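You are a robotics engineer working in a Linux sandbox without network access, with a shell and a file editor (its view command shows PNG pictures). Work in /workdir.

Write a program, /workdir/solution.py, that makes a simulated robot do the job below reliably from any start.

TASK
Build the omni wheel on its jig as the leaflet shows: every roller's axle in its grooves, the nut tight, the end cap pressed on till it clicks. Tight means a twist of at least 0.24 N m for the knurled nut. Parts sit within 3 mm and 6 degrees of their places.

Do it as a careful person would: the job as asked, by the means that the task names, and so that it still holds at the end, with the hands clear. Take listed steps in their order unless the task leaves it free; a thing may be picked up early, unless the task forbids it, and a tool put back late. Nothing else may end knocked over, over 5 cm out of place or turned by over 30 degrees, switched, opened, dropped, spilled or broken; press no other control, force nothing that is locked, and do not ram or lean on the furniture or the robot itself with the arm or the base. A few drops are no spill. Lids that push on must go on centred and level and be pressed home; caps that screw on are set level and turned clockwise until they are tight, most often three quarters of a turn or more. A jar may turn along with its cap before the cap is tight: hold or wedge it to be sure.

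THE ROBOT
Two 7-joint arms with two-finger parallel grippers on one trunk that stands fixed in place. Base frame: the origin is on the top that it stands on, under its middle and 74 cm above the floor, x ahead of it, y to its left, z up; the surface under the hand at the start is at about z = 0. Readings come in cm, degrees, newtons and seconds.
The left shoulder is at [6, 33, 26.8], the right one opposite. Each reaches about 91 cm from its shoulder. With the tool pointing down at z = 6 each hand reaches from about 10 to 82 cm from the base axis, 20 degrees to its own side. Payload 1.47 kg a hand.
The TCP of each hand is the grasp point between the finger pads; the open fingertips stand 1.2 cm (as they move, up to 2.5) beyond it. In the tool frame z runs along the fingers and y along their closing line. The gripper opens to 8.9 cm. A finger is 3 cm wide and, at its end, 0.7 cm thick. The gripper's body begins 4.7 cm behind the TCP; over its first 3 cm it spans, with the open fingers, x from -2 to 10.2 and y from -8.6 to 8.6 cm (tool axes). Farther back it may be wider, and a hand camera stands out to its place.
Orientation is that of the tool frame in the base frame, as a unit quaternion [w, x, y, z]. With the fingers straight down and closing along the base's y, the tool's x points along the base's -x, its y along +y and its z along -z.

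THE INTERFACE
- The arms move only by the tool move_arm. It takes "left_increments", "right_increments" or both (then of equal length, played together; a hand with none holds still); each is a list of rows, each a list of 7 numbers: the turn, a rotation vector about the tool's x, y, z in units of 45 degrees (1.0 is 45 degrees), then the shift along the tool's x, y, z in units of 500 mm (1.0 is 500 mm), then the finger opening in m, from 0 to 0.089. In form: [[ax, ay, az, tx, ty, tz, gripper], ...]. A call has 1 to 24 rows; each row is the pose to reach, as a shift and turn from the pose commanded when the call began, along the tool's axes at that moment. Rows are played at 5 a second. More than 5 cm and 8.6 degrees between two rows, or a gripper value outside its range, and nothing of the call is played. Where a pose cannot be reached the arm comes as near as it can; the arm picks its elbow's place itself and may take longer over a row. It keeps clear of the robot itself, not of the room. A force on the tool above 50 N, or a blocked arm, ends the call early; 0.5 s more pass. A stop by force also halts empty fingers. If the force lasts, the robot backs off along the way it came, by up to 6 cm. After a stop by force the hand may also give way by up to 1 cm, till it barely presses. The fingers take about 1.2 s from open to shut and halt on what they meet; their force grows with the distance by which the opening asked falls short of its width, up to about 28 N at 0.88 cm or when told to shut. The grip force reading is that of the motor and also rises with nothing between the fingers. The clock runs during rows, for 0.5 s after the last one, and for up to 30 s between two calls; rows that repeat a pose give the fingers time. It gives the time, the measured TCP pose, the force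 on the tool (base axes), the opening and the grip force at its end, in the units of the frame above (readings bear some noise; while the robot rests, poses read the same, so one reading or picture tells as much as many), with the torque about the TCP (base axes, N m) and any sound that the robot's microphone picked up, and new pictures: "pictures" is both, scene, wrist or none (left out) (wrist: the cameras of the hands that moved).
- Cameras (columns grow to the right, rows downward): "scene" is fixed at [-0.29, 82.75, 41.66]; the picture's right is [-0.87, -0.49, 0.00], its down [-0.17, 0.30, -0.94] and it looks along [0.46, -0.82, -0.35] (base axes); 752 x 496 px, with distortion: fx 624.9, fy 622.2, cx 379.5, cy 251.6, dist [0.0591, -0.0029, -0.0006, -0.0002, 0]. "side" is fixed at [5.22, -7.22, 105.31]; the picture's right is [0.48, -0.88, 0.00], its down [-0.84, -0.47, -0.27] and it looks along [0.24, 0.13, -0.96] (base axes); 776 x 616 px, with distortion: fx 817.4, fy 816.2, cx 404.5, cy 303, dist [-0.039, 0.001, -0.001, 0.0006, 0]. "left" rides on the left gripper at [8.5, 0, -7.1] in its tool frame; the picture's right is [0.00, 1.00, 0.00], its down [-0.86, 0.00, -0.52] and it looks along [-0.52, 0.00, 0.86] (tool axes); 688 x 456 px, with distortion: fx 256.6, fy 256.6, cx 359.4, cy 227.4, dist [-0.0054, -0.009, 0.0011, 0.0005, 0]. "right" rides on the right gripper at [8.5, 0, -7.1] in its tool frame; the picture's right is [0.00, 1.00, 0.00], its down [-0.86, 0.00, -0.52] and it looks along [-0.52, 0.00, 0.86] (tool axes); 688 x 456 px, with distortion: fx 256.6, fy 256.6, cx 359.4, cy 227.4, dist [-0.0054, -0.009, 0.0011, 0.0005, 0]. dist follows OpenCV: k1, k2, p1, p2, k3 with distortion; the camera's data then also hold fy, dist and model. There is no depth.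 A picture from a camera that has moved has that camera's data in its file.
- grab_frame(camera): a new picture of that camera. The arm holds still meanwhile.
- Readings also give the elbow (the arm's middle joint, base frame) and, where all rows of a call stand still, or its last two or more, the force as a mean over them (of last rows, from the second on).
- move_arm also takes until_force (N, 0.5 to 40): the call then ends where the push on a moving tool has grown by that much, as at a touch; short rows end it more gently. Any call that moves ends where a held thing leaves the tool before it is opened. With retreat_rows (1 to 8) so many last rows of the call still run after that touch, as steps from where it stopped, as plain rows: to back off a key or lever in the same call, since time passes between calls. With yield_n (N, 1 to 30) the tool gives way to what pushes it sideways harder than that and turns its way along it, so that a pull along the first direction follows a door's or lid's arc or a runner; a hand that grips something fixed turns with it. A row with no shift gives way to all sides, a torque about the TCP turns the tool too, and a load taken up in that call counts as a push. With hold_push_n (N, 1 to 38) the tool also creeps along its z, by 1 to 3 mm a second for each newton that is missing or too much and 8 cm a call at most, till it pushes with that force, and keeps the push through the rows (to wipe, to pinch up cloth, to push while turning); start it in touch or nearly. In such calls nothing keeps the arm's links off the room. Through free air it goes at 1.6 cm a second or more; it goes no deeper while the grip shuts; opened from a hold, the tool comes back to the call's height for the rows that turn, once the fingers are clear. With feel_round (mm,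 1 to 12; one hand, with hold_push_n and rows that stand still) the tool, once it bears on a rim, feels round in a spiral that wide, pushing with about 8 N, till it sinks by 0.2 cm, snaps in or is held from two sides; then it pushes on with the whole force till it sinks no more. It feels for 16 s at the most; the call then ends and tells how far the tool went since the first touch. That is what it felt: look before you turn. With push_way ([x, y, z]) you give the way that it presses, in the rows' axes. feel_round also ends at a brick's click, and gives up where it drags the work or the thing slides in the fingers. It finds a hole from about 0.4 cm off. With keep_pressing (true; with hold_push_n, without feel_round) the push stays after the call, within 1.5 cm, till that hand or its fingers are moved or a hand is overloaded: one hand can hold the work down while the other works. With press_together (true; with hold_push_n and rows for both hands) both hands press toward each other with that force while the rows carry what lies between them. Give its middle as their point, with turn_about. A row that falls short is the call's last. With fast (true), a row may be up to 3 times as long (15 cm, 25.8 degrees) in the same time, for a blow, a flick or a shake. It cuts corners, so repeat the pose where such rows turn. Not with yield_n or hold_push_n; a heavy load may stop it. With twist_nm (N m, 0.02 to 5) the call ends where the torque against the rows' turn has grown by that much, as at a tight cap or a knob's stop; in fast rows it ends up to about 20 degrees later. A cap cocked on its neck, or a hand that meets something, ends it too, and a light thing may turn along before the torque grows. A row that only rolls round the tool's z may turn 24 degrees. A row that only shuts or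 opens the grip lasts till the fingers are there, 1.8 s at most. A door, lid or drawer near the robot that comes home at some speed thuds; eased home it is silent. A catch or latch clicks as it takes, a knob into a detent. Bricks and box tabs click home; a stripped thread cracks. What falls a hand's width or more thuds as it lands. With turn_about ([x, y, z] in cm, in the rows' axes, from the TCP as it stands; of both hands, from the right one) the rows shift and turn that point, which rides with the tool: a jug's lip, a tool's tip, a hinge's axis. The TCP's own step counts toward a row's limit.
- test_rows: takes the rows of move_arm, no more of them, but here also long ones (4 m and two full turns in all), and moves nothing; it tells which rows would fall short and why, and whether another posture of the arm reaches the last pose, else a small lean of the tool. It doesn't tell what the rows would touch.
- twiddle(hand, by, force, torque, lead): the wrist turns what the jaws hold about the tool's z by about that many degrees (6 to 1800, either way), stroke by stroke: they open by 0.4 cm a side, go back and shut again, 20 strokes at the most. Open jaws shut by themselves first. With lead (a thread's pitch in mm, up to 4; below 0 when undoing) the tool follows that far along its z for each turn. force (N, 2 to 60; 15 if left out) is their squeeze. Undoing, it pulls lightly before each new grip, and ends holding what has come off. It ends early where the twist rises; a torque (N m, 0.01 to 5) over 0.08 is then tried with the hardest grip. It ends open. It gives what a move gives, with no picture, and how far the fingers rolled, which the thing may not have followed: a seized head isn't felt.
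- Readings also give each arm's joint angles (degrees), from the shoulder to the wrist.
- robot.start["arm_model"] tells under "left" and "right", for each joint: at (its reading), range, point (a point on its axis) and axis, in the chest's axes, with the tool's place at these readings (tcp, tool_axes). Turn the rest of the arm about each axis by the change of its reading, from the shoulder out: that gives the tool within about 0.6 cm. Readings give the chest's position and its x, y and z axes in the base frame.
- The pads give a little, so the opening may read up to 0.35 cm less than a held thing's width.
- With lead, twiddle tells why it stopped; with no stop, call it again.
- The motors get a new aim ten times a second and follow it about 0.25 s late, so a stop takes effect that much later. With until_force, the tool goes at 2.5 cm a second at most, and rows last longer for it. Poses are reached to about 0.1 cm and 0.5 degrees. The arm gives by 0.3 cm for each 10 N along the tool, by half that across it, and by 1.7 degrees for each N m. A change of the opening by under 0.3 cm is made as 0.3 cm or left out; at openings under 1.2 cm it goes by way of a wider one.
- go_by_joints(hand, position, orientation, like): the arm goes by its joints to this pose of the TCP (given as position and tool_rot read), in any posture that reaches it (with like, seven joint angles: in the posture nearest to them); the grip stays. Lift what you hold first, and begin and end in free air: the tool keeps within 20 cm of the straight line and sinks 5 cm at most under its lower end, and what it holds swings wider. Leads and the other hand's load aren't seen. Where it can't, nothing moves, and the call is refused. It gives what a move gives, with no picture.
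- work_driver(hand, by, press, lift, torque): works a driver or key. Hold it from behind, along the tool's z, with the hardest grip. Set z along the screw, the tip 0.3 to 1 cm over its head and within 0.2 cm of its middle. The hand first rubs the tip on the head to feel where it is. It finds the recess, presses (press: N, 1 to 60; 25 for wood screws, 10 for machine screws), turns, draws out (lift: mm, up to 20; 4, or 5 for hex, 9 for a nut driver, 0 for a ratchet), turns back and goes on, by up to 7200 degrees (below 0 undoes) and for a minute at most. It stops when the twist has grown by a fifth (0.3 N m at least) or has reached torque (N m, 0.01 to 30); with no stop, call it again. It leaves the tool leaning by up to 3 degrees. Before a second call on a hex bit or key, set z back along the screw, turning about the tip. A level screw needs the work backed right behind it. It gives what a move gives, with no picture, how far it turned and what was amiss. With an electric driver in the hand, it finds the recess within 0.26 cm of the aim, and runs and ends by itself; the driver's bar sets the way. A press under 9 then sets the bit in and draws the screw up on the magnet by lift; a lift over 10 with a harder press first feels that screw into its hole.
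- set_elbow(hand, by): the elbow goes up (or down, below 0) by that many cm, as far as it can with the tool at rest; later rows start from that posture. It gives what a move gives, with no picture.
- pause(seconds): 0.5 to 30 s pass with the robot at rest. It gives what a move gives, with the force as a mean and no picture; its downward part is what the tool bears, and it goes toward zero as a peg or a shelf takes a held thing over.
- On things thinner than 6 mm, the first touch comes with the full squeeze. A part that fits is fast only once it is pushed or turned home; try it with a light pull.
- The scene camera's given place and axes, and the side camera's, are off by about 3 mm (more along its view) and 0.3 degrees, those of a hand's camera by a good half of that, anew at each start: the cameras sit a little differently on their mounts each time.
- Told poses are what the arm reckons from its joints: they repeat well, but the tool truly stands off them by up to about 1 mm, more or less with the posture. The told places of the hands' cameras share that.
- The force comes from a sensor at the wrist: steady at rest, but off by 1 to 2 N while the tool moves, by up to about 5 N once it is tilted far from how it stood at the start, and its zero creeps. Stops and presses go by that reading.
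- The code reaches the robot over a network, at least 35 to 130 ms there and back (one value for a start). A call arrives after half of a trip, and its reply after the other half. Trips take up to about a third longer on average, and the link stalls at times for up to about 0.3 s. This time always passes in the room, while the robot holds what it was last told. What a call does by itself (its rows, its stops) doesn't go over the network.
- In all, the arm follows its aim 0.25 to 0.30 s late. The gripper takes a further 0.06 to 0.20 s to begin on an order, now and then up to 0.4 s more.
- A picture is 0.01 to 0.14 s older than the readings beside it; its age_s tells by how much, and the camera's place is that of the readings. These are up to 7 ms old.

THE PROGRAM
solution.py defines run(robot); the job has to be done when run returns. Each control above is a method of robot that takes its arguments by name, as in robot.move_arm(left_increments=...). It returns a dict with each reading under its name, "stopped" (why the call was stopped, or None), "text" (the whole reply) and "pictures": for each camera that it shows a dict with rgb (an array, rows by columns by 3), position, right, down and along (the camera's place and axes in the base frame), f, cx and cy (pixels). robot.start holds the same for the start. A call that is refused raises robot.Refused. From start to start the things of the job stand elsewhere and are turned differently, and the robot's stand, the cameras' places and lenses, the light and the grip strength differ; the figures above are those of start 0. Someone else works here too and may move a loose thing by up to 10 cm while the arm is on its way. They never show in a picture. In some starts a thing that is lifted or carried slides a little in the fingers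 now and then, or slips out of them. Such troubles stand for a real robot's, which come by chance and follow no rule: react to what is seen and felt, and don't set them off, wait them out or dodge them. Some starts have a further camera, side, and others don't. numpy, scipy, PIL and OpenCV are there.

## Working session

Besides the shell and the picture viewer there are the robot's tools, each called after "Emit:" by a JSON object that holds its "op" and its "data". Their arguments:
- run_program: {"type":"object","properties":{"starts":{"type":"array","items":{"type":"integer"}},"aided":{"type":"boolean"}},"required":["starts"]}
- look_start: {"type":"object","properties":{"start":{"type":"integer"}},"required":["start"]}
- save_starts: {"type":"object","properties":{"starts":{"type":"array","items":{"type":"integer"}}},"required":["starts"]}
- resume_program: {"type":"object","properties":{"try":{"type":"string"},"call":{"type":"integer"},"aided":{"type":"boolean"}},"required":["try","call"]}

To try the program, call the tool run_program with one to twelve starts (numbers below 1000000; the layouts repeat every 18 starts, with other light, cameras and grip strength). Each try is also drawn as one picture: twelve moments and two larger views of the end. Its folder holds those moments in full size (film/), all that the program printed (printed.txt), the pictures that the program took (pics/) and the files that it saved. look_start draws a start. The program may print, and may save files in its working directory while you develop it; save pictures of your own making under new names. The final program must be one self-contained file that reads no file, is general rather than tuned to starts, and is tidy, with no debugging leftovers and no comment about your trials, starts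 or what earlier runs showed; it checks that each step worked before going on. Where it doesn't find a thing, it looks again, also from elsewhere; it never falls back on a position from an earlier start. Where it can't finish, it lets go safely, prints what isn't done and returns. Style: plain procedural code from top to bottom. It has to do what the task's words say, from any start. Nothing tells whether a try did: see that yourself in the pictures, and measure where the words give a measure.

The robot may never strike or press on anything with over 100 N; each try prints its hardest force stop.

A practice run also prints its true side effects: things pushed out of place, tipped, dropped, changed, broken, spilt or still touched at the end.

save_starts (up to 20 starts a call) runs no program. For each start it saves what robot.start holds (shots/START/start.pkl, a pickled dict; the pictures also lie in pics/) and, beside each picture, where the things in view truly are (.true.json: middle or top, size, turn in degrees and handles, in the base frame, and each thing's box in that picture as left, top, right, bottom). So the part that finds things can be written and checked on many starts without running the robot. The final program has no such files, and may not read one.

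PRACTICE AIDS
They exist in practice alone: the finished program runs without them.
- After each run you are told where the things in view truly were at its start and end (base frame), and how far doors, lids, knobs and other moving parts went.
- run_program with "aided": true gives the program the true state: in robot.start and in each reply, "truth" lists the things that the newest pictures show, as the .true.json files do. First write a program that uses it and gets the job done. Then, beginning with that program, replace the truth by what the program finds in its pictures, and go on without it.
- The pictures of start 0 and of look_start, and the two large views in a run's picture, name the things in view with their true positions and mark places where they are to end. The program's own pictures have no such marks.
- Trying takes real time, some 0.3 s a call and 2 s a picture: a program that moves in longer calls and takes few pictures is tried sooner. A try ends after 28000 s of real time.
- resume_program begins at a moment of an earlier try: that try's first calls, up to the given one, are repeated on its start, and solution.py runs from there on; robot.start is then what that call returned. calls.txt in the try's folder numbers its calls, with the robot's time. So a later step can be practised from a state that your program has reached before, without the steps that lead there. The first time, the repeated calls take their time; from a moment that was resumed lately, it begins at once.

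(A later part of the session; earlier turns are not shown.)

Emit:
{"op": "run_program", "data": {"starts": [1,3,6,7], "aided": true}}

```text
start 1: the program ran to its end; ended at 556 s after 244 calls; force stops 0; side effects: none; picture: runs/043_start1/film.png
truly, at the start (base frame, cm): drive hub middle [44.0, 10.7, 4.5], turned -87.0 degrees; inner spider middle [22.5, -14.8, 0.8], turned 34.0 degrees; middle spider middle [40.9, -14.2, 1.5], turned -91.0 degrees; outer spider middle [20.8, -31.8, 0.5], turned -178.0 degrees; clamp washer middle [45.1, 18.3, 1.2], turned -82.0 degrees; roller middle [25.3, 29.6, 2.0], turned -90.0 degrees; roller middle [25.3, 25.0, 2.0], turned -90.0 degrees; roller middle [16.4, 0.9, 1.4], turned -71.0 degrees; roller middle [25.1, 12.3, 1.5], turned 38.0 degrees; roller middle [34.7, 29.7, 2.0], turned -89.0 degrees; roller middle [36.0, 8.1, 1.4], turned 147.0 degrees; roller middle [8.8, 8.6, 1.4], turned 12.0 degrees; roller middle [24.7, 3.3, 2.2], turned 96.0 degrees; knurled nut middle [42.7, 30.3, 0.7], turned -119.0 degrees; end cap middle [39.5, -2.3, 0.8], turned 50.0 degrees; leaflet middle [58.4, 0.5, 13.3], turned -90.0 degrees
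truly, at the end (base frame, cm): drive hub middle [29.0, 0.5, 7.3], turned -92.0 degrees; inner spider middle [22.5, -14.8, 0.8], turned 34.0 degrees; middle spider middle [40.9, -14.2, 1.5], turned -91.0 degrees; outer spider middle [20.8, -31.8, 0.5], turned -178.0 degrees; clamp washer middle [45.1, 18.3, 1.2], turned -82.0 degrees; roller middle [25.2, 29.7, 2.0], turned -90.0 degrees; roller middle [25.3, 25.1, 2.0], turned -90.0 degrees; roller middle [15.9, 6.0, 1.4], turned -90.0 degrees; roller middle [15.9, -5.9, 1.4], turned 91.0 degrees; roller middle [34.7, 29.7, 2.0], turned -89.0 degrees; roller middle [36.0, 8.1, 1.4], turned 147.0 degrees; roller middle [8.8, 8.6, 1.4], turned 12.0 degrees; roller middle [47.3, 7.4, 1.4], turned -13.0 degrees; knurled nut middle [42.7, 30.3, 0.7], turned -119.0 degrees; end cap middle [38.9, -2.0, 0.8], turned 50.0 degrees; roller holder middle [34.8, 22.8, 1.1], turned -89.0 degrees
The hub has slipped out of the fingers; looking for it.
The hub has slipped out of the fingers; looking for it.
Stopped: done
Not built in: inner spider, roller, roller, roller, roller, middle spider, roller, roller, roller, roller, outer spider, washer, nut, cap

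start 3: the program ran to its end; ended at 751 s after 290 calls; force stops 0; side effects: ow hub is still touched; picture: runs/043_start3/film.png
truly, at the start (base frame, cm): drive hub middle [42.2, 12.0, 4.5], turned 8.0 degrees; inner spider middle [19.2, -14.8, 0.8], turned -87.0 degrees; middle spider middle [38.1, -7.5, 1.5], turned -75.0 degrees; outer spider middle [37.4, -28.8, 0.5], turned -21.0 degrees; clamp washer middle [44.6, 19.2, 1.2], turned -93.0 degrees; roller middle [24.5, 32.9, 2.0], turned -90.0 degrees; roller middle [15.3, 13.9, 1.4], turned -3.0 degrees; roller middle [24.5, 23.7, 2.0], turned -90.0 degrees; roller middle [21.2, -5.4, 1.4], turned 57.0 degrees; roller middle [34.3, 12.1, 1.8], turned 177.0 degrees; roller middle [35.6, 31.2, 2.0], turned -95.0 degrees; roller middle [14.9, -3.9, 1.4], turned 62.0 degrees; roller middle [24.6, 13.5, 1.4], turned -78.0 degrees; knurled nut middle [44.4, 25.5, 0.7], turned -89.0 degrees; end cap middle [9.1, 15.2, 0.8], turned 89.0 degrees; leaflet middle [58.4, 5.5, 13.3], turned -90.0 degrees
truly, at the end (base frame, cm): drive hub middle [29.2, 5.5, 7.4], turned -2.0 degrees; inner spider middle [19.2, -14.8, 0.8], turned -87.0 degrees; middle spider middle [38.1, -7.5, 1.5], turned -75.0 degrees; outer spider middle [37.4, -28.8, 0.5], turned -21.0 degrees; clamp washer middle [41.1, 13.0, 0.2], turned -97.0 degrees; roller middle [24.5, 32.9, 2.0], turned -90.0 degrees; roller middle [15.3, 13.9, 1.4], turned -3.0 degrees; roller middle [24.5, 23.7, 2.0], turned -90.0 degrees; roller middle [21.2, -5.4, 1.4], turned 57.0 degrees; roller middle [42.9, 3.0, 1.4], turned 90.0 degrees; roller middle [35.6, 31.2, 2.0], turned -95.0 degrees; roller middle [14.9, -3.9, 1.4],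 turned 62.0 degrees; roller middle [30.0, -16.0, 1.4], turned -92.0 degrees; knurled nut middle [44.4, 25.5, 0.7], turned -89.0 degrees; end cap middle [9.1, 15.2, 0.8], turned 89.0 degrees; washer rest middle [44.6, 19.2, 0.9], turned -93.0 degrees
The hub has slipped out of the fingers; looking for it.

start 6: the program ran to its end; ended at 425 s after 200 calls; force stops 0; side effects: none; picture: runs/043_start6/film.png
truly, at the start (base frame, cm): drive hub middle [41.3, -7.1, 4.5], turned 114.0 degrees; inner spider middle [10.4, -18.4, 0.8], turned -94.0 degrees; middle spider middle [36.2, -20.0, 1.5], turned -110.0 degrees; outer spider middle [32.7, -45.6, 0.5], turned -10.0 degrees; clamp washer middle [44.8, 13.5, 1.2], turned -78.0 degrees; roller middle [12.0, -4.5, 1.4], turned 140.0 degrees; roller middle [24.5, 18.3, 2.0], turned -90.0 degrees; roller middle [36.8, 1.4, 1.4], turned -15.0 degrees; roller middle [25.5, -9.0, 2.2], turned 95.0 degrees; roller middle [33.2, 23.7, 2.0], turned -87.0 degrees; roller middle [14.4, 17.8, 1.4], turned -78.0 degrees; roller middle [33.6, 14.5, 2.0], turned -87.0 degrees; roller middle [14.5, 3.0, 1.4], turned -66.0 degrees; knurled nut middle [42.4, -0.3, 0.7], turned -176.0 degrees; end cap middle [30.7, 2.8, 0.8], turned -69.0 degrees; roller holder middle [33.5, 16.8, 1.1], turned -87.0 degrees
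truly, at the end (base frame, cm): drive hub middle [29.0, -4.5, 7.3], turned 90.0 degrees; inner spider middle [10.4, -18.4, 0.8], turned -94.0 degrees; middle spider middle [32.1, -22.0, 1.5], turned -90.0 degrees; outer spider middle [32.7, -45.6, 0.5], turned -10.0 degrees; clamp washer middle [44.8, 13.5, 1.2], turned -78.0 degrees; roller middle [12.0, -4.5, 1.4], turned 140.0 degrees; roller middle [24.5, 18.3, 2.0], turned -90.0 degrees; roller middle [17.2, -7.0, 1.4], turned -90.0 degrees; roller middle [42.2, 7.0, 1.4], turned 90.0 degrees; roller middle [33.2, 23.7, 2.0], turned -87.0 degrees; roller middle [14.4, 17.8, 1.4], turned -78.0 degrees; roller middle [33.6, 14.5, 2.0], turned -87.0 degrees; roller middle [14.5, 3.0, 1.4], turned -66.0 degrees; knurled nut middle [42.4, -0.3, 0.7], turned -176.0 degrees; end cap middle [43.1, -17.1, 0.8], turned -124.0 degrees; roller holder middle [33.5, 16.8, 1.1], turned -87.0 degrees
The hub has slipped out of the fingers; looking for it.
Stopped: done
Not built in: inner spider, roller, roller, roller, roller, middle spider, roller, roller, roller, roller, outer spider, washer, nut, cap

start 7: the program ran to its end; ended at 434 s after 196 calls; force stops 0; side effects: none; picture: runs/043_start7/film.png
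truly, at the start (base frame, cm): drive hub middle [39.7, 2.9, 4.5], turned 81.0 degrees; inner spider middle [18.3, -5.5, 0.8], turned -17.0 degrees; middle spider middle [40.0, -11.9, 1.5], turned -88.0 degrees; outer spider middle [47.0, -28.8, 0.5], turned -63.0 degrees; clamp washer middle [42.8, 26.4, 1.2], turned -101.0 degrees; roller middle [6.8, 15.8, 1.4], turned 111.0 degrees; roller middle [24.9, 29.8, 2.0], turned -91.0 degrees; roller middle [24.8, 25.2, 2.0], turned -91.0 degrees; roller middle [25.1, 12.8, 1.4], turned -91.0 degrees; roller middle [41.1, 13.1, 1.4], turned 82.0 degrees; roller middle [32.5, 12.8, 1.4], turned -101.0 degrees; roller middle [22.3, 10.6, 1.7], turned -93.0 degrees; roller middle [15.0, 6.0, 1.4], turned -158.0 degrees; knurled nut middle [42.2, 34.9, 0.7], turned -63.0 degrees; end cap middle [44.7, -2.6, 0.8], turned -95.0 degrees; washer rest middle [42.8, 26.4, 0.9], turned -101.0 degrees
truly, at the end (base frame, cm): drive hub middle [29.0, 5.5, 7.3], turned -179.0 degrees; inner spider middle [18.3, -5.5, 0.8], turned -17.0 degrees; middle spider middle [40.0, -11.9, 1.5], turned -88.0 degrees; outer spider middle [47.0, -28.8, 0.5], turned -63.0 degrees; clamp washer middle [42.8, 26.4, 1.2], turned -101.0 degrees; roller middle [6.8, 15.8, 1.4], turned 111.0 degrees; roller middle [24.9, 29.8, 2.0], turned -91.0 degrees; roller middle [24.8, 25.2, 2.0], turned -91.0 degrees; roller middle [43.9, 8.1, 1.4], turned -90.0 degrees; roller middle [41.2, 13.0, 1.4], turned 82.0 degrees; roller middle [29.1, -8.8, 1.4], turned -90.0 degrees; roller middle [28.9, -15.9, 1.4], turned -90.0 degrees; roller middle [15.0, 6.0, 1.4], turned -158.0 degrees; knurled nut middle [42.2, 34.9, 0.7], turned -63.0 degrees; end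 cap middle [44.7, -2.6, 0.8], turned -95.0 degrees; roller holder middle [34.5, 26.0, 1.1], turned -90.0 degrees
The hub has slipped out of the fingers; looking for it.
Stopped: done
Not built in: inner spider, roller, roller, roller, roller, middle spider, roller, roller, roller, roller, outer spider, washer, nut, cap
```

```bash
cd /workdir; for s in 1 3 6 7; do echo == $s; grep -E "FORCED|accept hub|NOTE|drag|touched|LOST|pick|gripped|set down|plan hub" runs/043_start$s/log.txt | awk 'f||/FORCED/{f=1;print}' | sed 's/array//g; s/  */ /g' | cut -c1-150 | head -$([ $s -lt 4 ] && echo 34 || echo 0); done
```

```text
== 1
[125 t274 r346] NOTE FORCED DROP [46.96 -1.6 8. ] [49. 0.4 0. ]
[125 t274 r346] LOST hub (46.94 -3.58 19.92 y88.4 t120.2)
[134 t293 r399] accept hub (42.56 -4.14 2.26 y-142.3 t101.2) 0.74
[134 t293 r399] NOTE truth [([44.6, -0.3, 1.5], 102)]
[134 t293 r399] plan hub (42.56 -4.14 2.26 y-118.9 t101.2) cost 75 right (([-1.7, -0. , 3.3]), ([180., 70., 0.]), 4.07, 'POOR')
[140 t327 r416] pick (42.56 -4.14 2.26 y-118.9 t101.2) -> (42.39 -4.20 2.37 y-154.2 t102.6) merit 0.65 | true-est [0.04 0.05 0.12] dyaw 0.2 tilt 102
[142 t333 r419] NOTE not reached [ 0.18 0.37 0.59 0.47 -0.23 0.3 ] F [0.4, 0.6, -0.3] M [-0.06, 0.03, -0.02] w 4.03
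[143 t334 r420] plan hub (42.39 -4.20 2.37 y-119.3 t102.6) cost 74 left (([-1.7, 0. , 3.3]), ([ -0., -70., 0.]), 4.07, 'POOR')
[151 t348 r432] pick (42.39 -4.20 2.37 y-119.3 t102.6) -> (42.39 -4.14 2.40 y-151.6 t101.6) merit 0.56 | true-est [0.07 0. 0.01] dyaw -1.4 tilt 102
[154 t356 r440] gripped F [0.8, 0.0, -0.4] M [0.0, 0.05, -0.02] w 2.20 25.4 [ 0.01 0.06 -0.07 -0.01 -0.13 -0.08]
[162 t376 r461] set down [ 0.01 0.01 0.12 0.02 -0.11 -0.05] F [-0.1, 0.1, 0.4] M [-0.01, -0.03, -0.01] w 2.20
[165 t380 r464] plan hub (43.00 10.00 0.00 y90.0 t0.0) cost 11 right (([0. , 0. , 5.3]), ([0., 0., 0.]), 3.77, '')
[173 t392 r474] pick (43.00 10.00 0.00 y90.0 t0.0) -> (43.16 9.90 -0.00 y91.3 t0.0) merit 0.28 | true-est [ 0.14 -0.7 -0.03] dyaw -1.3 tilt 0
[173 t392 r474] LOST hub (43.16 9.90 -0.00 y91.3 t0.0)
[173 t392 r485] accept hub (43.27 9.17 0.00 y0.1 t0.0) 0.60
[173 t392 r485] plan hub (43.27 9.17 0.00 y0.1 t0.0) cost 8 right (([-0. , 0. , 5.3]), ([90., 0., 0.]), 3.77, '')
[180 t411 r495] pick (43.27 9.17 0.00 y0.1 t0.0) -> (43.26 9.19 0.00 y0.8 t0.0) merit 0.68 | true-est [ 0.04 0.01 -0.03] dyaw -0.8 tilt 0
[183 t417 r498] gripped F [0.2, 0.5, 0.0] M [-0.09, 0.0, 0.0] w 2.20 25.4 [ 0. 0.01 -0.02 0.16 0. -0.12]
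[185 t419 r500] LOST hub (43.26 9.23 10.45 y-89.4 t179.9)
[196 t442 r526] accept hub (43.28 9.15 0.00 y0.3 t0.0) 0.83
[196 t442 r527] plan hub (43.28 9.15 0.00 y0.3 t0.0) cost 16 left (([ 0. , -0. , 5.3]), ([ 0., 0., -0.]), 3.77, '')
[203 t470 r542] pick (43.28 9.15 0.00 y0.3 t0.0) -> (43.30 9.18 0.00 y-0.4 t0.0) merit 0.70 | true-est [ 0. -0.08 -0.03] dyaw 0.4 tilt 0
[206 t476 r545] gripped F [0.4, 0.3, 0.5] M [-0.04, 0.03, 0.01] w 2.20 23.9 [ 0.06 0.02 0.06 0. -0. -0.08]
== 3
[124 t293 r360] NOTE FORCED DROP [46.96 -2.6 8. ] [48.6 5.4 0. ]
[124 t293 r360] LOST hub (46.74 10.41 20.00 y85.5 t120.1)
[174 t481 r681] accept hub (46.85 9.10 2.20 y-99.1 t102.0) 0.49
[174 t481 r681] NOTE truth [([47.0, 13.4, 1.5], 102)]
[174 t481 r681] plan hub (46.85 9.10 2.20 y-93.0 t102.0) cost 400 None None
[178 t514 r697] pick (44.59 19.24 1.00 y-0.0 t0.0) -> (44.52 19.25 1.00 y0.0 t0.0) merit 0.87 | true-est [ 0.08 -0.05 -0. ] dyaw -3.0 tilt 0
[181 t520 r700] gripped F [0.3, -0.2, 0.0] M [0.05, 0.04, 0.01] w 3.51 27.4 [-0.03 -0.01 0.04 0.16 0.02 -0.05]
[188 t535 r717] set down [-0. 0.03 0.34 -0.08 -0.16 -0.04] F [0.4, -0.5, -0.1] M [0.07, 0.1, 0.0] w 3.51
[191 t540 r719] plan hub (46.85 9.10 2.20 y-93.0 t102.0) cost 400 None None
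[191 t540 r719] drag hub (46.85 9.10 2.20 y-93.0 t102.0) [-1.53 -3.7 0. ] gap 0.63
[195 t555 r727] touched [0.01 0.01 0.3 0. 0. 0.01] F [0.4, 0.1, 0.3] M [0.02, 0.08, 0.0] w 1.19
[196 t559 r730] dragged [-1.39 -3.6 0.06 0.07 -0.25 0.01] F [0.6, 2.1, 6.2] M [0.1, 0.03, 0.0] w 1.28
[202 t566 r735] LOST hub (46.08 7.25 2.20 y-93.0 t102.0)
[202 t566 r749] accept hub (45.75 5.96 2.36 y-130.5 t101.1) 0.69
[202 t566 r749] plan hub (45.75 5.96 2.36 y-92.1 t101.1) cost 111 left (([-1.7, 0. , 3.3]), ([ -0., -70., 0.]), 4.07, 'POOR')
[209 t587 r761] pick (45.75 5.96 2.36 y-92.1 t101.1) -> (45.70 5.94 2.40 y-124.5 t101.3) merit 0.58 | true-est [ 0.05 0.02 -0.01] dyaw -2.5 tilt 102
[209 t587 r761] NOTE plan anew [-0.05 -0.02 0.05 -0.22 0.01 0.14] -0.06
[209 t587 r761] plan hub (45.70 5.94 2.40 y-91.9 t101.3) cost 106 left (([-1.7, 0. , 3.3]), ([ -0., -70., 0.]), 4.07, 'POOR')
[216 t596 r769] pick (45.70 5.94 2.40 y-91.9 t101.3) -> (45.70 5.97 2.39 y-135.0 t101.7) merit 0.62 | true-est [ 0.06 -0. 0.03] dyaw 8.0 tilt 102
[216 t596 r769] NOTE plan anew [ 0.01 0.03 -0.01 -0.34 0.01 0.18] -0.09
[216 t596 r769] plan hub (45.70 5.97 2.39 y-91.7 t101.7) cost 103 left (([-1.7, -0. , 3.3]), ([ -0., -70., 0.]), 4.07, 'POOR')
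[223 t605 r777] pick (45.70 5.97 2.39 y-91.7 t101.7) -> (45.72 5.95 2.35 y-127.2 t101.4) merit 0.56 | true-est [0.04 0.01 0.04] dyaw 0.2 tilt 102
[223 t605 r777] NOTE plan anew [ 0.01 -0.02 -0.04 0.31 -0.01 -0.05] -0.1
[223 t605 r777] plan hub (45.72 5.95 2.35 y-91.8 t101.4) cost 104 left (([-1.7, -0. , 3.3]), ([ 0., -70., -0.]), 4.07, 'POOR')
[230 t614 r784] pick (45.72 5.95 2.35 y-91.8 t101.4) -> (45.77 5.96 2.33 y-127.6 t101.0) merit 0.59 | true-est [-0. -0.01 0.04] dyaw 0.6 tilt 102
[230 t614 r784] NOTE plan anew [ 0.05 0.01 -0.02 0.34 -0.01 0.08] -0.09
[245 t645 r827] accept hub (45.86 6.02 2.26 y-127.2 t99.6) 0.61
[245 t645 r827] plan hub (45.86 6.02 2.26 y-90.1 t99.6) cost 119 left (([-1.7, 0. , 3.3]), ([ -0., -70., 0.]), 4.07, 'POOR')
[252 t676 r841] pick (45.86 6.02 2.26 y-90.1 t99.6) -> (45.75 5.98 2.30 y-131.5 t99.8) merit 0.57 | true-est [-0.01 -0.04 -0.03] dyaw 4.5 tilt 102
[255 t683 r845] gripped F [0.4, -0.5, 0.3] M [0.04, 0.08, -0.05] w 2.20 24.5 [-0.01 -0.04 -0.03 0.12 -0.09 -0.11]
[262 t700 r861] set down [ 0.02 -0.03 0.26 0.16 -0.16 -0.09] F [-0.6, 0.2, 0.4] M [0.02, -0.24, 0.01] w 2.20
[265 t704 r863] plan hub (15.00 6.00 0.00 y180.0 t0.0) cost 10 right (([0. , 0. , 5.3]), ([0., 0., 0.]), 3.77, '')
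[270 t714 r870] pick (15.00 6.00 0.00 y180.0 t0.0) -> (15.05 5.99 -0.00 y-173.6 t0.0) merit 0.30 | true-est [ 0.75 0.11 -0.03] dyaw -5.4 tilt 0
[270 t714 r870] LOST hub (15.05 5.99 -0.00 y-173.6 t0.0)
== 6
== 7
```

```bash
cd /workdir && ls && ls src dev && wc -l src/*.py && cat src/g_pick.py
```

```text
__pycache__
dev
pics
runs
shots
solution.py
src
start0
dev:
base.py
build.sh
c1.py
c2.py
c3.py
cal.py
cal2.py
cat.py
e1.py
e2.py
e3.py
e4.py
ev.py
final.sh
g1.py
he5.pkl
hooks.py
k1.py
k2.py
k3.py
k4.py
k5.py
k6.py
kin.py
lib.py
lint.py
m1.py
m2.py
m3.py
m4.py
m5.py
meas.py
r1.py
r2.py
rect.py
sheet.py
show.py
sub.py
t1.py
t10.py
t11.py
t12.py
t13.py
t2.py
t20.py
t21.py
t22.py
t23.py
t24.py
t3.py
t4.py
t5.py
t6.py
t7.py
t8.py
t9.py
u1.py
u2.py
u3.py
u4.py
u5.py
v1.py
v2.py
v3.py
w1.py
w2.py
w3.py
x1.py
x_back.py
x_drop.py
x_leaf.py
x_stress.py

src:
a_base.py
b_shapes.py
c_arms.py
d_camera.py
e_fit.py
f_survey.py
g_pick.py
h_place.py
i_finish.py
z_run.py
   87 src/a_base.py
  166 src/b_shapes.py
  278 src/c_arms.py
  103 src/d_camera.py
  243 src/e_fit.py
  155 src/f_survey.py
  396 src/g_pick.py
  174 src/h_place.py
  115 src/i_finish.py
  110 src/z_run.py
 1827 total
# ---------------------------------------------------------------- picking up

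# Width between the fingers, height of the grip on the part, how far the fingertips go beyond it, and turns.
GRIPS = {
    "hub": (2.17, 4.3, 1.5, range(0, 360, 90)),
    "inner spider": (4.84, 1.27, 0.75, range(0, 360, 90)),
    "middle spider": (4.84, 2.54, 1.0, range(45, 360, 90)),
    "outer spider": (4.84, 0.5, 0.3, range(45, 360, 90)),
    "roller": (2.75, 0, 0.65, (0, 180)),
    "washer": (3.8, 0.2, 0.5, range(0, 360, 15)),
    "nut": (3.46, 0.7, 0.45, range(15, 360, 30)),
    "cap": (2.2, 0.7, 0.35, range(0, 360, 15)),
}
AXLE = 6.0    # a roller that is hemmed in can be taken by the ends of its axle
HOVER = 5.5
REGRIP = 40   # cost of having to put a part down and take it anew


def obstacles(place, things):
    """Points on the room and on things around a place, thinned out with their distance."""
    grid = place * [1, 1, 0] + np.mgrid[-15:15:0.6, -15:15:0.6, 0.3:20:0.6].reshape(3, -1).T
    points = np.vstack([grid[abs(room_distance(grid) + 0.1) < 0.4]] + [skin(thing) for thing in things])
    points = points[norm(points[:, :2] - place[:2], axis=1) < np.minimum(16, 6.5 + 1.6 * points[:, 2])]
    cell = np.where(norm(points - place, axis=1) < 5.5, 0.2, 0.5)[:, None]
    return points[np.unique((points // cell + 512) @ [1 << 20, 1 << 10, 1], return_index=True)[1]]


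def gripper_gap(T, opening, points):
    """The least gap between the points and the gripper on its way along its own axis to T."""
    low, high = gripper_boxes(opening)
    x, y, z = put(inv(T), points).T.astype(np.float32)
    near = (x > -6) & (x < 11.5) & (abs(y) < 9.5) & (z < np.where((abs(x) < 3) & (abs(y) < opening / 2 + 3), 4, -1))
    x, y, z = x[near, None], y[near, None], z[near, None]
    outside = np.array([np.maximum(x - high[:, 0], low[:, 0] - x),
                        np.maximum(y - high[:, 1], low[:, 1] - y), z - high[:, 2]])
    return (norm(np.maximum(outside, 0), axis=0) + np.minimum(outside.max(0), 0)).min(initial=2)


def grip_choices(kind):
    """Grips on a kind of part: cost, whether it only serves to shift it, width, turn, leans and place on the pads."""
    closed, _, beyond, yaws = GRIPS[kind]
    leaning = [(pitch, shift) for pitch in (-15, 15, -30, 30, -45, 45) for shift in (0, math.copysign(0.9, pitch))]
    choices = [(closed, yaw, pitch, 0, shift, beyond) for yaw in yaws for pitch, shift in [(0, 0)] + leaning]
    if kind in LYING:
        choices += [(closed, yaw, side * pitch, 0, side * shift, min(beyond, 0.7)) for yaw in yaws for side in (1, -1)
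                    for pitch, shift in [(55, 0), (62, 0), (70, 0)] + [(132, -0.9)] * (kind != "hub")]
    if "spider" in kind:  # leaning fingers reach the floors of the notches with one corner
        choices = [(closed, yaw, 0, 0, 0, beyond) for yaw in yaws] + [
            (3.98, yaw, 28 * side, 0, 1.2 * side, 0.27) for yaw in yaws for side in (1, -1)]
    if kind == "roller":
        leaning += [(0, 0), (0, -0.8), (0, 0.8)]
        choices = [(closed, yaw, pitch, roll, shift, depth) for yaw in yaws for pitch, shift in leaning
                   for roll in (0, -12, 12, -24, 24, -36, 36) for depth in (beyond, 0.3)]
        choices += [(closed, yaw, pitch, roll, shift, depth) for yaw in yaws for pitch in (0, -15, 15)
                    for roll in (0, -12, 12) for shift in (0, -1.25, 1.25) for depth in (0.3, 0, -0.3)]
        choices += [(AXLE, yaw, pitch, 0, shift, 0.6) for yaw in (90, -90) for pitch, shift in leaning]
    for across, yaw, pitch, roll, shift, depth in set(choices):
        poor = across != closed or pitch != 0 or abs(shift) > 1 or depth < 0.2
        cost = 0.3 * abs(pitch) + 0.4 * abs(roll) + 15 * abs(shift) + 60 * max(0, beyond - depth) * (kind == "roller")
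        yield cost + REGRIP * poor + 15 * (across == AXLE), poor, across, yaw, pitch, roll, shift, depth


def grasps(thing, choice, points):
    """The tool pose for a choice of grip, with each opening at which the fingers get there clear of the points."""
    kind, (cost, poor, closed, yaw, pitch, roll, shift, depth) = thing["kind"], choice
    lying_hub = kind == "hub" and toppled(thing)
    height = 2.7 if lying_hub else GRIPS[kind][1]
    T = thing["pose"] @ pose([0, 0, height], yaw, pitch, roll) @ DOWN @ pose([shift, 0, depth - fingertip(closed)])
    tips = put(T, np.c_[oblong(1.5, closed / 2 + 0.9), np.full(4, fingertip(closed))])
    short = max(0, 0.12 - tips[:, 2].min()) / -T[2, 2]
    if T[2, 2] > -0.65 or depth - short < {"washer": 0.05, "roller": min(0.25, depth)}.get(kind, 0.15):
        return
    T, cost = backed(T, short), cost + 60 * short + 60 * abs(T[2, 1]) * toppled(thing)
    for play in [1.9] if lying_hub else [1.6, 0.8]:
        gap = gripper_gap(T, closed + play, points)
        gap = min(gap, gripper_gap(T, closed, points) + 0.1) if gap > 0.03 else gap
        if gap > 0.03:
            yield {"cost": cost + 6 * (play < 1) + 150 * max(0, 0.6 - gap) ** 2,
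                   "tool": T, "closed": closed, "opening": closed + play, "poor": poor}
        if gap > 0.5 or gap < -0.45:
            break


def backed(T, distance):
    return T @ pose([0, 0, -distance])


def ignore_roll(thing):
    """A part on its side rolls into line with the fingers as they shut, so only the way of its axis counts."""
    roller = thing["kind"] == "roller"
    x, y, z = thing["pose"][:3, 0 if roller else 2]
    if roller or (thing["kind"] == "hub" and toppled(thing)):
        heading, rise = np.degrees([math.atan2(y, x), math.atan2(z, math.hypot(x, y))])
        thing["pose"] = pose(thing["pose"][:3, 3], heading, 90 * (not roller) - rise)


def plan_grasp(thing, things, handicap):
    """The best grip on a thing that lies among others and the hand for it, given a further cost for each hand."""
    best, place = {"cost": 400, "hand": None, "thing": thing}, thing["pose"][:3, 3]
    ignore_roll(thing)
    handicap = {hand: handicap.get(hand, 0) + norm(place[:2] - ARM[hand]["point"][0, :2]) / 8 for hand in HANDS}
    points = obstacles(place, [t for t in things if t is not thing])
    for choice in sorted(grip_choices(thing["kind"])):
        if choice[0] + min(handicap.values()) > best["cost"]:
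            break
        for way, hand in itertools.product(grasps(thing, choice, points), HANDS):
            T, cost = way["tool"], way["cost"] + handicap[hand]
            for step in [step_between(T, tried) for side, tried in TRIED if side == hand]:
                cost += 20 * (norm(step) < 3) + 8 * (norm(step[:3]) < 2)
            if cost < best["cost"]:
                cost += postures(hand, [above(backed(T, HOVER)), backed(T, HOVER), T])[1].min(initial=1000)
            if cost < best["cost"]:
                best.update(way, cost=cost, hand=hand)
    log("plan", thing["kind"], describe(thing), "cost %.0f" % best["cost"], best["hand"], best["hand"] and (step_between(thing["pose"], best["tool"] @ DOWN, thing["pose"][:3, :3])[:3].round(1), Rotation.from_matrix((inv(thing["pose"]) @ best["tool"] @ DOWN)[:3, :3]).as_euler("ZYX", degrees=True).round(), round(best["opening"], 2), "POOR" * best["poor"]))  # dbg
    return best


def clear_to_go(hand, T):
    """Whether the arm can go straight on to T with the gripper clear of everything."""
    q, ok = reach(hand, joints(hand)[None], T, 10)
    points, way = obstacles(T[:3, 3], THINGS), [nudged(T, s * step_between(T, tool(hand))) for s in (0, 0.3, 0.6)]
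    return (ok[0] and posture_cost(hand, q)[0] < 100 and clear_of_other(hand, q, joints(other(hand)))
            and all(gripper_gap(place, NOW[hand]["opening"], points) > 1 for place in way))


def side_look(hand):
    """A look from a little to one side; the hand comes back."""
    here, views = aimed(hand), []
    for x, y in ((-5, 5), (-5, -5), (-7, 0), (0, 6), (0, -6)):
        if not views and clear_to_go(hand, here @ pose([x, y, -1.5])):
            views = [] if move(hand, here @ pose([x, y, -1.5])) else [look(hand)]
            move(hand, here)
    return views


def forget(thing):
    THINGS[:] = [t for t in THINGS if t is not thing]


def find_again(thing, views=()):
    """Looks for a thing that isn't where it was: close by in the given views, then all over the table."""
    log("LOST", thing["kind"], describe(thing))  # dbg
    forget(thing)
    place = thing["pose"][:2, 3]
    if not (views and accept(detect(thing["kind"], views, place - 5, place + 5, [0, 1.0], fallen=True))):
        search(thing["kind"], place[1])


def holds(hand):
    return bool(NOW[hand]["thing"]) and abs(width(hand) - NOW[hand]["closed"] + 0.1) < 0.4


def let_go(hand):
    """Opens the fingers a little and draws the hand back."""
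    grip(hand, min(8.9, max(width(hand), NOW[hand]["closed"]) + 0.6))
    NOW[hand]["thing"] = None
    move(hand, backed(aimed(hand), 2), step=0.5)
    move(hand, raised(aimed(hand), 4))


def check_load(hand):
    """Whether the hand still has its part; if not, looks for the part, first below the hand."""
    thing = NOW[hand]["thing"]
    if holds(hand):
        return True
    print(f"The {thing['kind']} has slipped out of the fingers; looking for it.")
    thing["pose"], NOW[hand]["thing"], NOW["dropped by"] = tool(hand), None, hand
    find_again(thing)
    return False


def pick(plan):
    """Looks at a thing closely and grips it. Tells whether the hand has it."""
    thing, hand, T, closed = plan["thing"], plan["hand"], plan["tool"], plan["closed"]
    before, grasp = thing["pose"], inv(thing["pose"]) @ T
    if not travel(hand, backed(T, HOVER), T) or move(hand, backed(T, HOVER), plan["opening"]):
        TRIED.extend([(hand, T)] * 4)
        return False
    was = describe(thing)  # dbg
    for twice in [False] * (thing["kind"] not in ("roller", "hub") and not toppled(thing)) + [True]:
        thing["pose"], views = before, (side_look(hand) if twice else []) + [look(hand)]
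        merit = refine(thing, views)
        if merit > SURE:
            break
    log("pick", was, "->", describe(thing), "merit %.2f" % merit, versus(thing))  # dbg
    draw("pick", [thing], views)  # dbg
    if merit < SURE:
        find_again(thing, views)
        return False
    ignore_roll(thing)
    T, change = thing["pose"] @ grasp, step_between(before, thing["pose"])
    gap = gripper_gap(T, plan["opening"], obstacles(T[:3, 3], [t for t in THINGS if t is not thing]))
    if norm(change[:3]) > 0.6 or norm(change[3:5]) > 8 or abs(change[5]) > 16 or gap < -0.05:
        log("NOTE plan anew", change, round(gap, 2))  # dbg
        return False
    TRIED.append((hand, T))
    if move(hand, backed(T, 2.5)) or (move(hand, T, step=0.3, until_force=5) and norm((tool(hand) - T)[:3, 3]) > 0.3):
        log("NOTE not reached", step_between(T, tool(hand)), forces(hand))  # dbg
        move(hand, backed(aimed(hand), 3), step=1)
        return False
    grip(hand, max(1.25, closed - 1.1))
    log("gripped", forces(hand), NOW["reply"][hand + "_gripper_force"], step_between(T, tool(hand)))  # dbg
    reached = nudged(T, step_between(T, tool(hand), T[:3, :3]) * [1, 0, 1, 0, 1, 0], T[:3, :3])
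    NOW[hand].update(thing=thing, held=inv(reached) @ thing["pose"], closed=closed, origin=thing["pose"])
    if not holds(hand):
        log("NOTE bad grip")  # dbg
        let_go(hand)
    return holds(hand)


def lift_out(hand):
    """Lifts the part that has just been gripped. Tells whether the hand still has it."""
    thing = NOW[hand]["thing"]
    move(hand, backed(aimed(hand), 3), step=1)
    if room_distance(skin(thing) * [1, 1, 0] + [0, 0, 9.7]).min() < 1 and thing["pose"][0, 3] < 20:
        move(hand, nudged(aimed(hand), [4, 0, 1]), step=1)  # out from under the plate on the mast
    lift(hand)
    return check_load(hand)


def check_grip(hand, view):
    """Measures how the part sits in the fingers, where it may have slid, and tells how well the view agrees."""
    thing, axes = NOW[hand]["thing"], view["tool"][:3, :3]
    turns = [0.5, 0.7 if thing["kind"] == "roller" else 2, 1.5]
    sinks = np.arange(0.3, 3.3 if thing["kind"] == "hub" else 1.3, 0.4)
    guesses = [([0, 0, 0], [0.07, 0.05, 0.03, *turns], 0)]
    guesses += [([0, 0, z], [0.04, 0.05, 0.3, *turns], 0.05) for z in sinks]
    guesses += [([x, 0, z, 0, pitch, 0], [0.2, 0.05, 0.2, 0.5, 6, 1.5], 0.09)
                for pitch in (0, -10, 10, -22, 22) for x in (0, -0.6, 0.6) for z in [-0.4, 0, *sinks[1:]]]
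    best = {"merit": -1}
    for count, (start, slack, doubt) in enumerate(guesses):
        if count > len(sinks) and best["merit"] > 0.5:
            break
        trial = {**thing, "pose": nudged(view["tool"] @ NOW[hand]["held"], start, axes)}
        fit([[trial]], [view], slack, built(), axes, 0.15)
        trial["merit"] = agreement(trial, [view], built()) - doubt
        trial["count"] = count  # dbg
        best = max(best, trial, key=lambda t: t["merit"])
    thing["pose"], held = best["pose"], inv(view["tool"]) @ best["pose"]
    log("  grip", step_between(NOW[hand]["held"], held), "merit %.2f" % best["merit"], best["count"], versus(thing))  # dbg
    if best["merit"] > SURE:
        NOW[hand]["held"] = held
    return best["merit"]


def best_turn(hand, thing, held, target, leans, height):
    """Of a held part's poses that look alike at the target, the one that suits the arm and leaves the gripper
    most room when the part is a given height above it: cost, room and turn."""
    if thing["kind"] == "roller":
        roll = math.degrees(math.atan2(-held[2, 1], -held[2, 2]))
        turns = [(abs(lean - leans[0]) / 2, pose(roll=lean) @ pose(yaw=flip) @ pose(roll=roll))
                 for lean in leans for flip in (0, 180)]
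    else:
        turns = [(0, pose(yaw=yaw)) for yaw in range(0, 360, 45 if thing["kind"] in ("washer", "nut", "cap") else 90)]
    options, points = [], obstacles(target[:3, 3], [t for t in THINGS if t is not thing])
    across = AXLE if thing["kind"] == "roller" and abs(held[1, 0]) > 0.7 else GRIPS[thing["kind"]][0]
    for cost, turn in turns:
        T = target @ turn @ inv(held)
        gap = gripper_gap(raised(T, height), across + 0.6, points)
        costs = postures(hand, [above(T), raised(T, 6), T])[1]
        options.append((cost + costs.min(initial=1000) + 100 * max(0, 0.5 - gap) ** 2, gap, turn))
    return min(options, key=lambda option: option[0])


def finished_wheel():
    return {"kind": "wheel", "pose": known("jig")[0]["pose"]}


def free_spots(hand, near):
    """Places on the table with room all round for the held part, best near a point and in reach of both hands."""
    thing = NOW[hand]["thing"]
    spots = np.mgrid[14:54:1.0, -44:44:1.0, 8:9].reshape(3, -1).T
    points = np.vstack([skin(t)[::7, :2] for t in [*THINGS, finished_wheel()] if t is not thing])
    room = np.minimum(cKDTree(points).query(spots[:, :2])[0], room_distance(spots) - 4)
    room -= 6.2 if "spider" in thing["kind"] else 3.2
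    cost = 15 * np.maximum(0, 2 - room) ** 2 + 1000 * (room < 0.3) + norm(spots[:, :2] - near, axis=1) / 4
    cost += 3 * np.maximum(0, 14.5 - norm(spots[:, :2] - finished_wheel()["pose"][:2, 3], axis=1)) ** 2
    for side in HANDS:
        far = norm(spots[:, :2] - ARM[side]["point"][0, :2], axis=1)
        cost += ((far < 28) | (far > 62)) * (1000 if side == hand else REGRIP)
    found = []
    for spot in spots[np.argsort(cost)[:(cost < 1000).sum()]] * [1, 1, 0]:
        if len(found) < 14 and all(norm(spot - earlier) > 4 for earlier in found):
            found.append(spot)
    return [spot + [0, 0, 1.39 * (thing["kind"] == "roller")] for spot in found]


def stance(hand):
    """The held part's pose in the tool frame. For one that was gripped lying, a pose that leans less from the tool
    and stands on the lowest point of part and fingers: let go like that, the part rocks onto its foot."""
    held, kind = NOW[hand]["held"], NOW[hand]["thing"]["kind"]
    lean = math.degrees(math.atan2(held[0, 2], -held[2, 2]))
    if kind not in LYING or abs(lean) < 48:
        return held
    frame = nudged(held, [0, 0, 0, 0, lean - math.copysign(42, lean), 0])
    tips = [[x, 0, fingertip(width(hand)) + 0.1] for x in (-1.6, 1.6)]
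    return frame @ pose([0, 0, put(inv(frame), np.vstack([put(held, shape(kind)["skin"]), tips]))[:, 2].min()])


def put_down(hand, target, held):
    T = target @ inv(held)
    if not move(hand, raised(T, 0.6), step=0.4, until_force=5):
        move(hand, raised(T, -0.5), step=0.08, until_force=3)
    log("  set down", step_between(target, tool(hand) @ held), forces(hand))  # dbg
    actual = T @ NOW[hand]["held"]
    lying = actual if actual[2, 2] < 0.5 else target
    NOW[hand]["thing"].update({"pose": lying, "tries": 0, "hard": False, "in the way": False})
    let_go(hand)


def low_way(hand, target):
    """Tool poses that take the gripped part straight to the target, just over what lies between, or None."""
    thing, start = NOW[hand]["thing"], aimed(hand)
    step = step_between(start, target @ inv(NOW[hand]["held"]))
    way = [nudged(start, share * step) for share in np.linspace(0, 1, 2 + int(norm(step[:3])))]
    points = np.vstack([obstacles(T[:3, 3], [t for t in THINGS if t is not thing]) for T in way[::-4] + way[:1]])
    swept = np.vstack([put(T @ inv(start), skin(thing)[:300]) for T in way])
    under = (cKDTree(swept[:, :2]).query(points[:, :2])[0] < 0.8) & (points[:, 2] < 8)
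    least = points[under, 2].max(initial=0) - swept[:, 2].min() + 0.6
    for height in np.arange(max(least, 0.6), 4.5):
        lifted, q = [raised(T, height) for T in way], joints(hand)[None]
        for T in [*lifted, raised(way[-1], height / 2), way[-1]]:
            q, ok = reach(hand, q, T, 5)
            if not (ok[0] and posture_cost(hand, q)[0] < 1000 and clear_of_other(hand, q, joints(other(hand)))):
                return None
            if gripper_gap(T, width(hand) + 0.3, points) < 0.4:
                break
        else:
            return lifted
    return None


def shift_aside(hand):
    """Carries a part that has a poor grip low over the table to a free spot. Tells whether the hand is rid of it."""
    thing = NOW[hand]["thing"]
    for spot in free_spots(hand, thing["pose"][:2, 3]):
        target = pose(spot, yaw_of(thing["pose"]))
        way = low_way(hand, target)
        log("  low way", spot, way and round(way[0][2, 3] - aimed(hand)[2, 3], 1))  # dbg
        if way:
            stopped = move(hand, way[0], step=0.5) or move(hand, way[-1], step=0.5, until_force=6)
            if check_load(hand) and not stopped:
                put_down(hand, target, NOW[hand]["held"])
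            break
    return not holds(hand)


def drag_out(thing):
    """Slides a part that can't be gripped where it lies toward more room, under the fingertips."""
    own = skin(thing)[:400]
    middle = (own.min(0) + own.max(0)) / 2
    points, top = obstacles(middle, [t for t in THINGS if t is not thing]), norm((own - middle)[:, :2], axis=1) < 1.6
    tree, shifts = cKDTree(np.vstack([points, [0, 0, 99]])), circle(4, 16) @ np.eye(2, 3)
    gaps = np.array([[tree.query(own + share * shift)[0].min() for share in (0.25, 0.5, 0.75, 1)] for shift in shifts])
    shift = shifts[np.argmax(np.minimum(gaps, 5).sum(1) * (gaps.min(1) > 0.4))]
    start, heading = [*(middle - shift / 8)[:2], own[top, 2].max()], math.degrees(math.atan2(shift[1], shift[0]))
    log("drag", thing["kind"], describe(thing), shift, "gap %.2f" % gaps.min(1).max())  # dbg
    if gaps.min(1).max() <= 0.4:
        return
    for hand, turn in itertools.product(nearest_first(thing), (90, -90, 0, 180)):
        T = pose(start, heading + turn) @ DOWN @ pose([0, 0, -fingertip(1.25)])
        way = [raised(T, HOVER), T, nudged(T, shift)]
        if (min(gripper_gap(place, 1.25, points) for place in way) > 0.3 and gripper_gap(T, 1.25, own) > -0.3
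                and travel(hand, *way) and not move(hand, raised(T, 2), 1.25, until_force=5)):
            if move(hand, raised(T, -1.5), step=0.1, until_force=3):
                log("  touched", step_between(T, tool(hand)), forces(hand))  # dbg
                move(hand, nudged(aimed(hand), shift), step=0.25, hold_push_n=5)
                log("  dragged", step_between(T, tool(hand)), forces(hand))  # dbg
            move(hand, raised(aimed(hand), HOVER + 2))
            grip(hand, 8.9)
            thing["pose"] = nudged(thing["pose"], shift / 2)
            find_again(thing, [look(hand)] + side_look(hand))
            return


def set_down(hand):
    """Puts the held part down on a free spot of the table, or else back where it came from."""
    thing, state = NOW[hand]["thing"], NOW[hand]
    for place in [pose(spot, yaw) for spot in free_spots(hand, [30, 0]) for yaw in (0, 45)] + [None]:
        held = state["held"] if place is None else stance(hand)
        cost, _, turn = (0, 0, None) if place is None else best_turn(hand, thing, held, place, [0], 0)
        target = state["origin"] if place is None else place @ turn
        log("  spot", target[:3, 3], "cost %.0f" % cost)  # dbg
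        if not holds(hand) or (cost < 60 and travel(hand, target @ inv(held))):
            break
    else:
        target = nudged(state["origin"], [*(tool(hand) - state["origin"])[:2, 3], 0])
    if holds(hand):
        move(hand, raised(target @ inv(held), 4.5), until_force=8)
    if check_load(hand):
        view = look(hand)
        check_grip(hand, view)
        draw("aside", [thing], [view])  # dbg
        put_down(hand, target, state["held"] if place is None else stance(hand))
```

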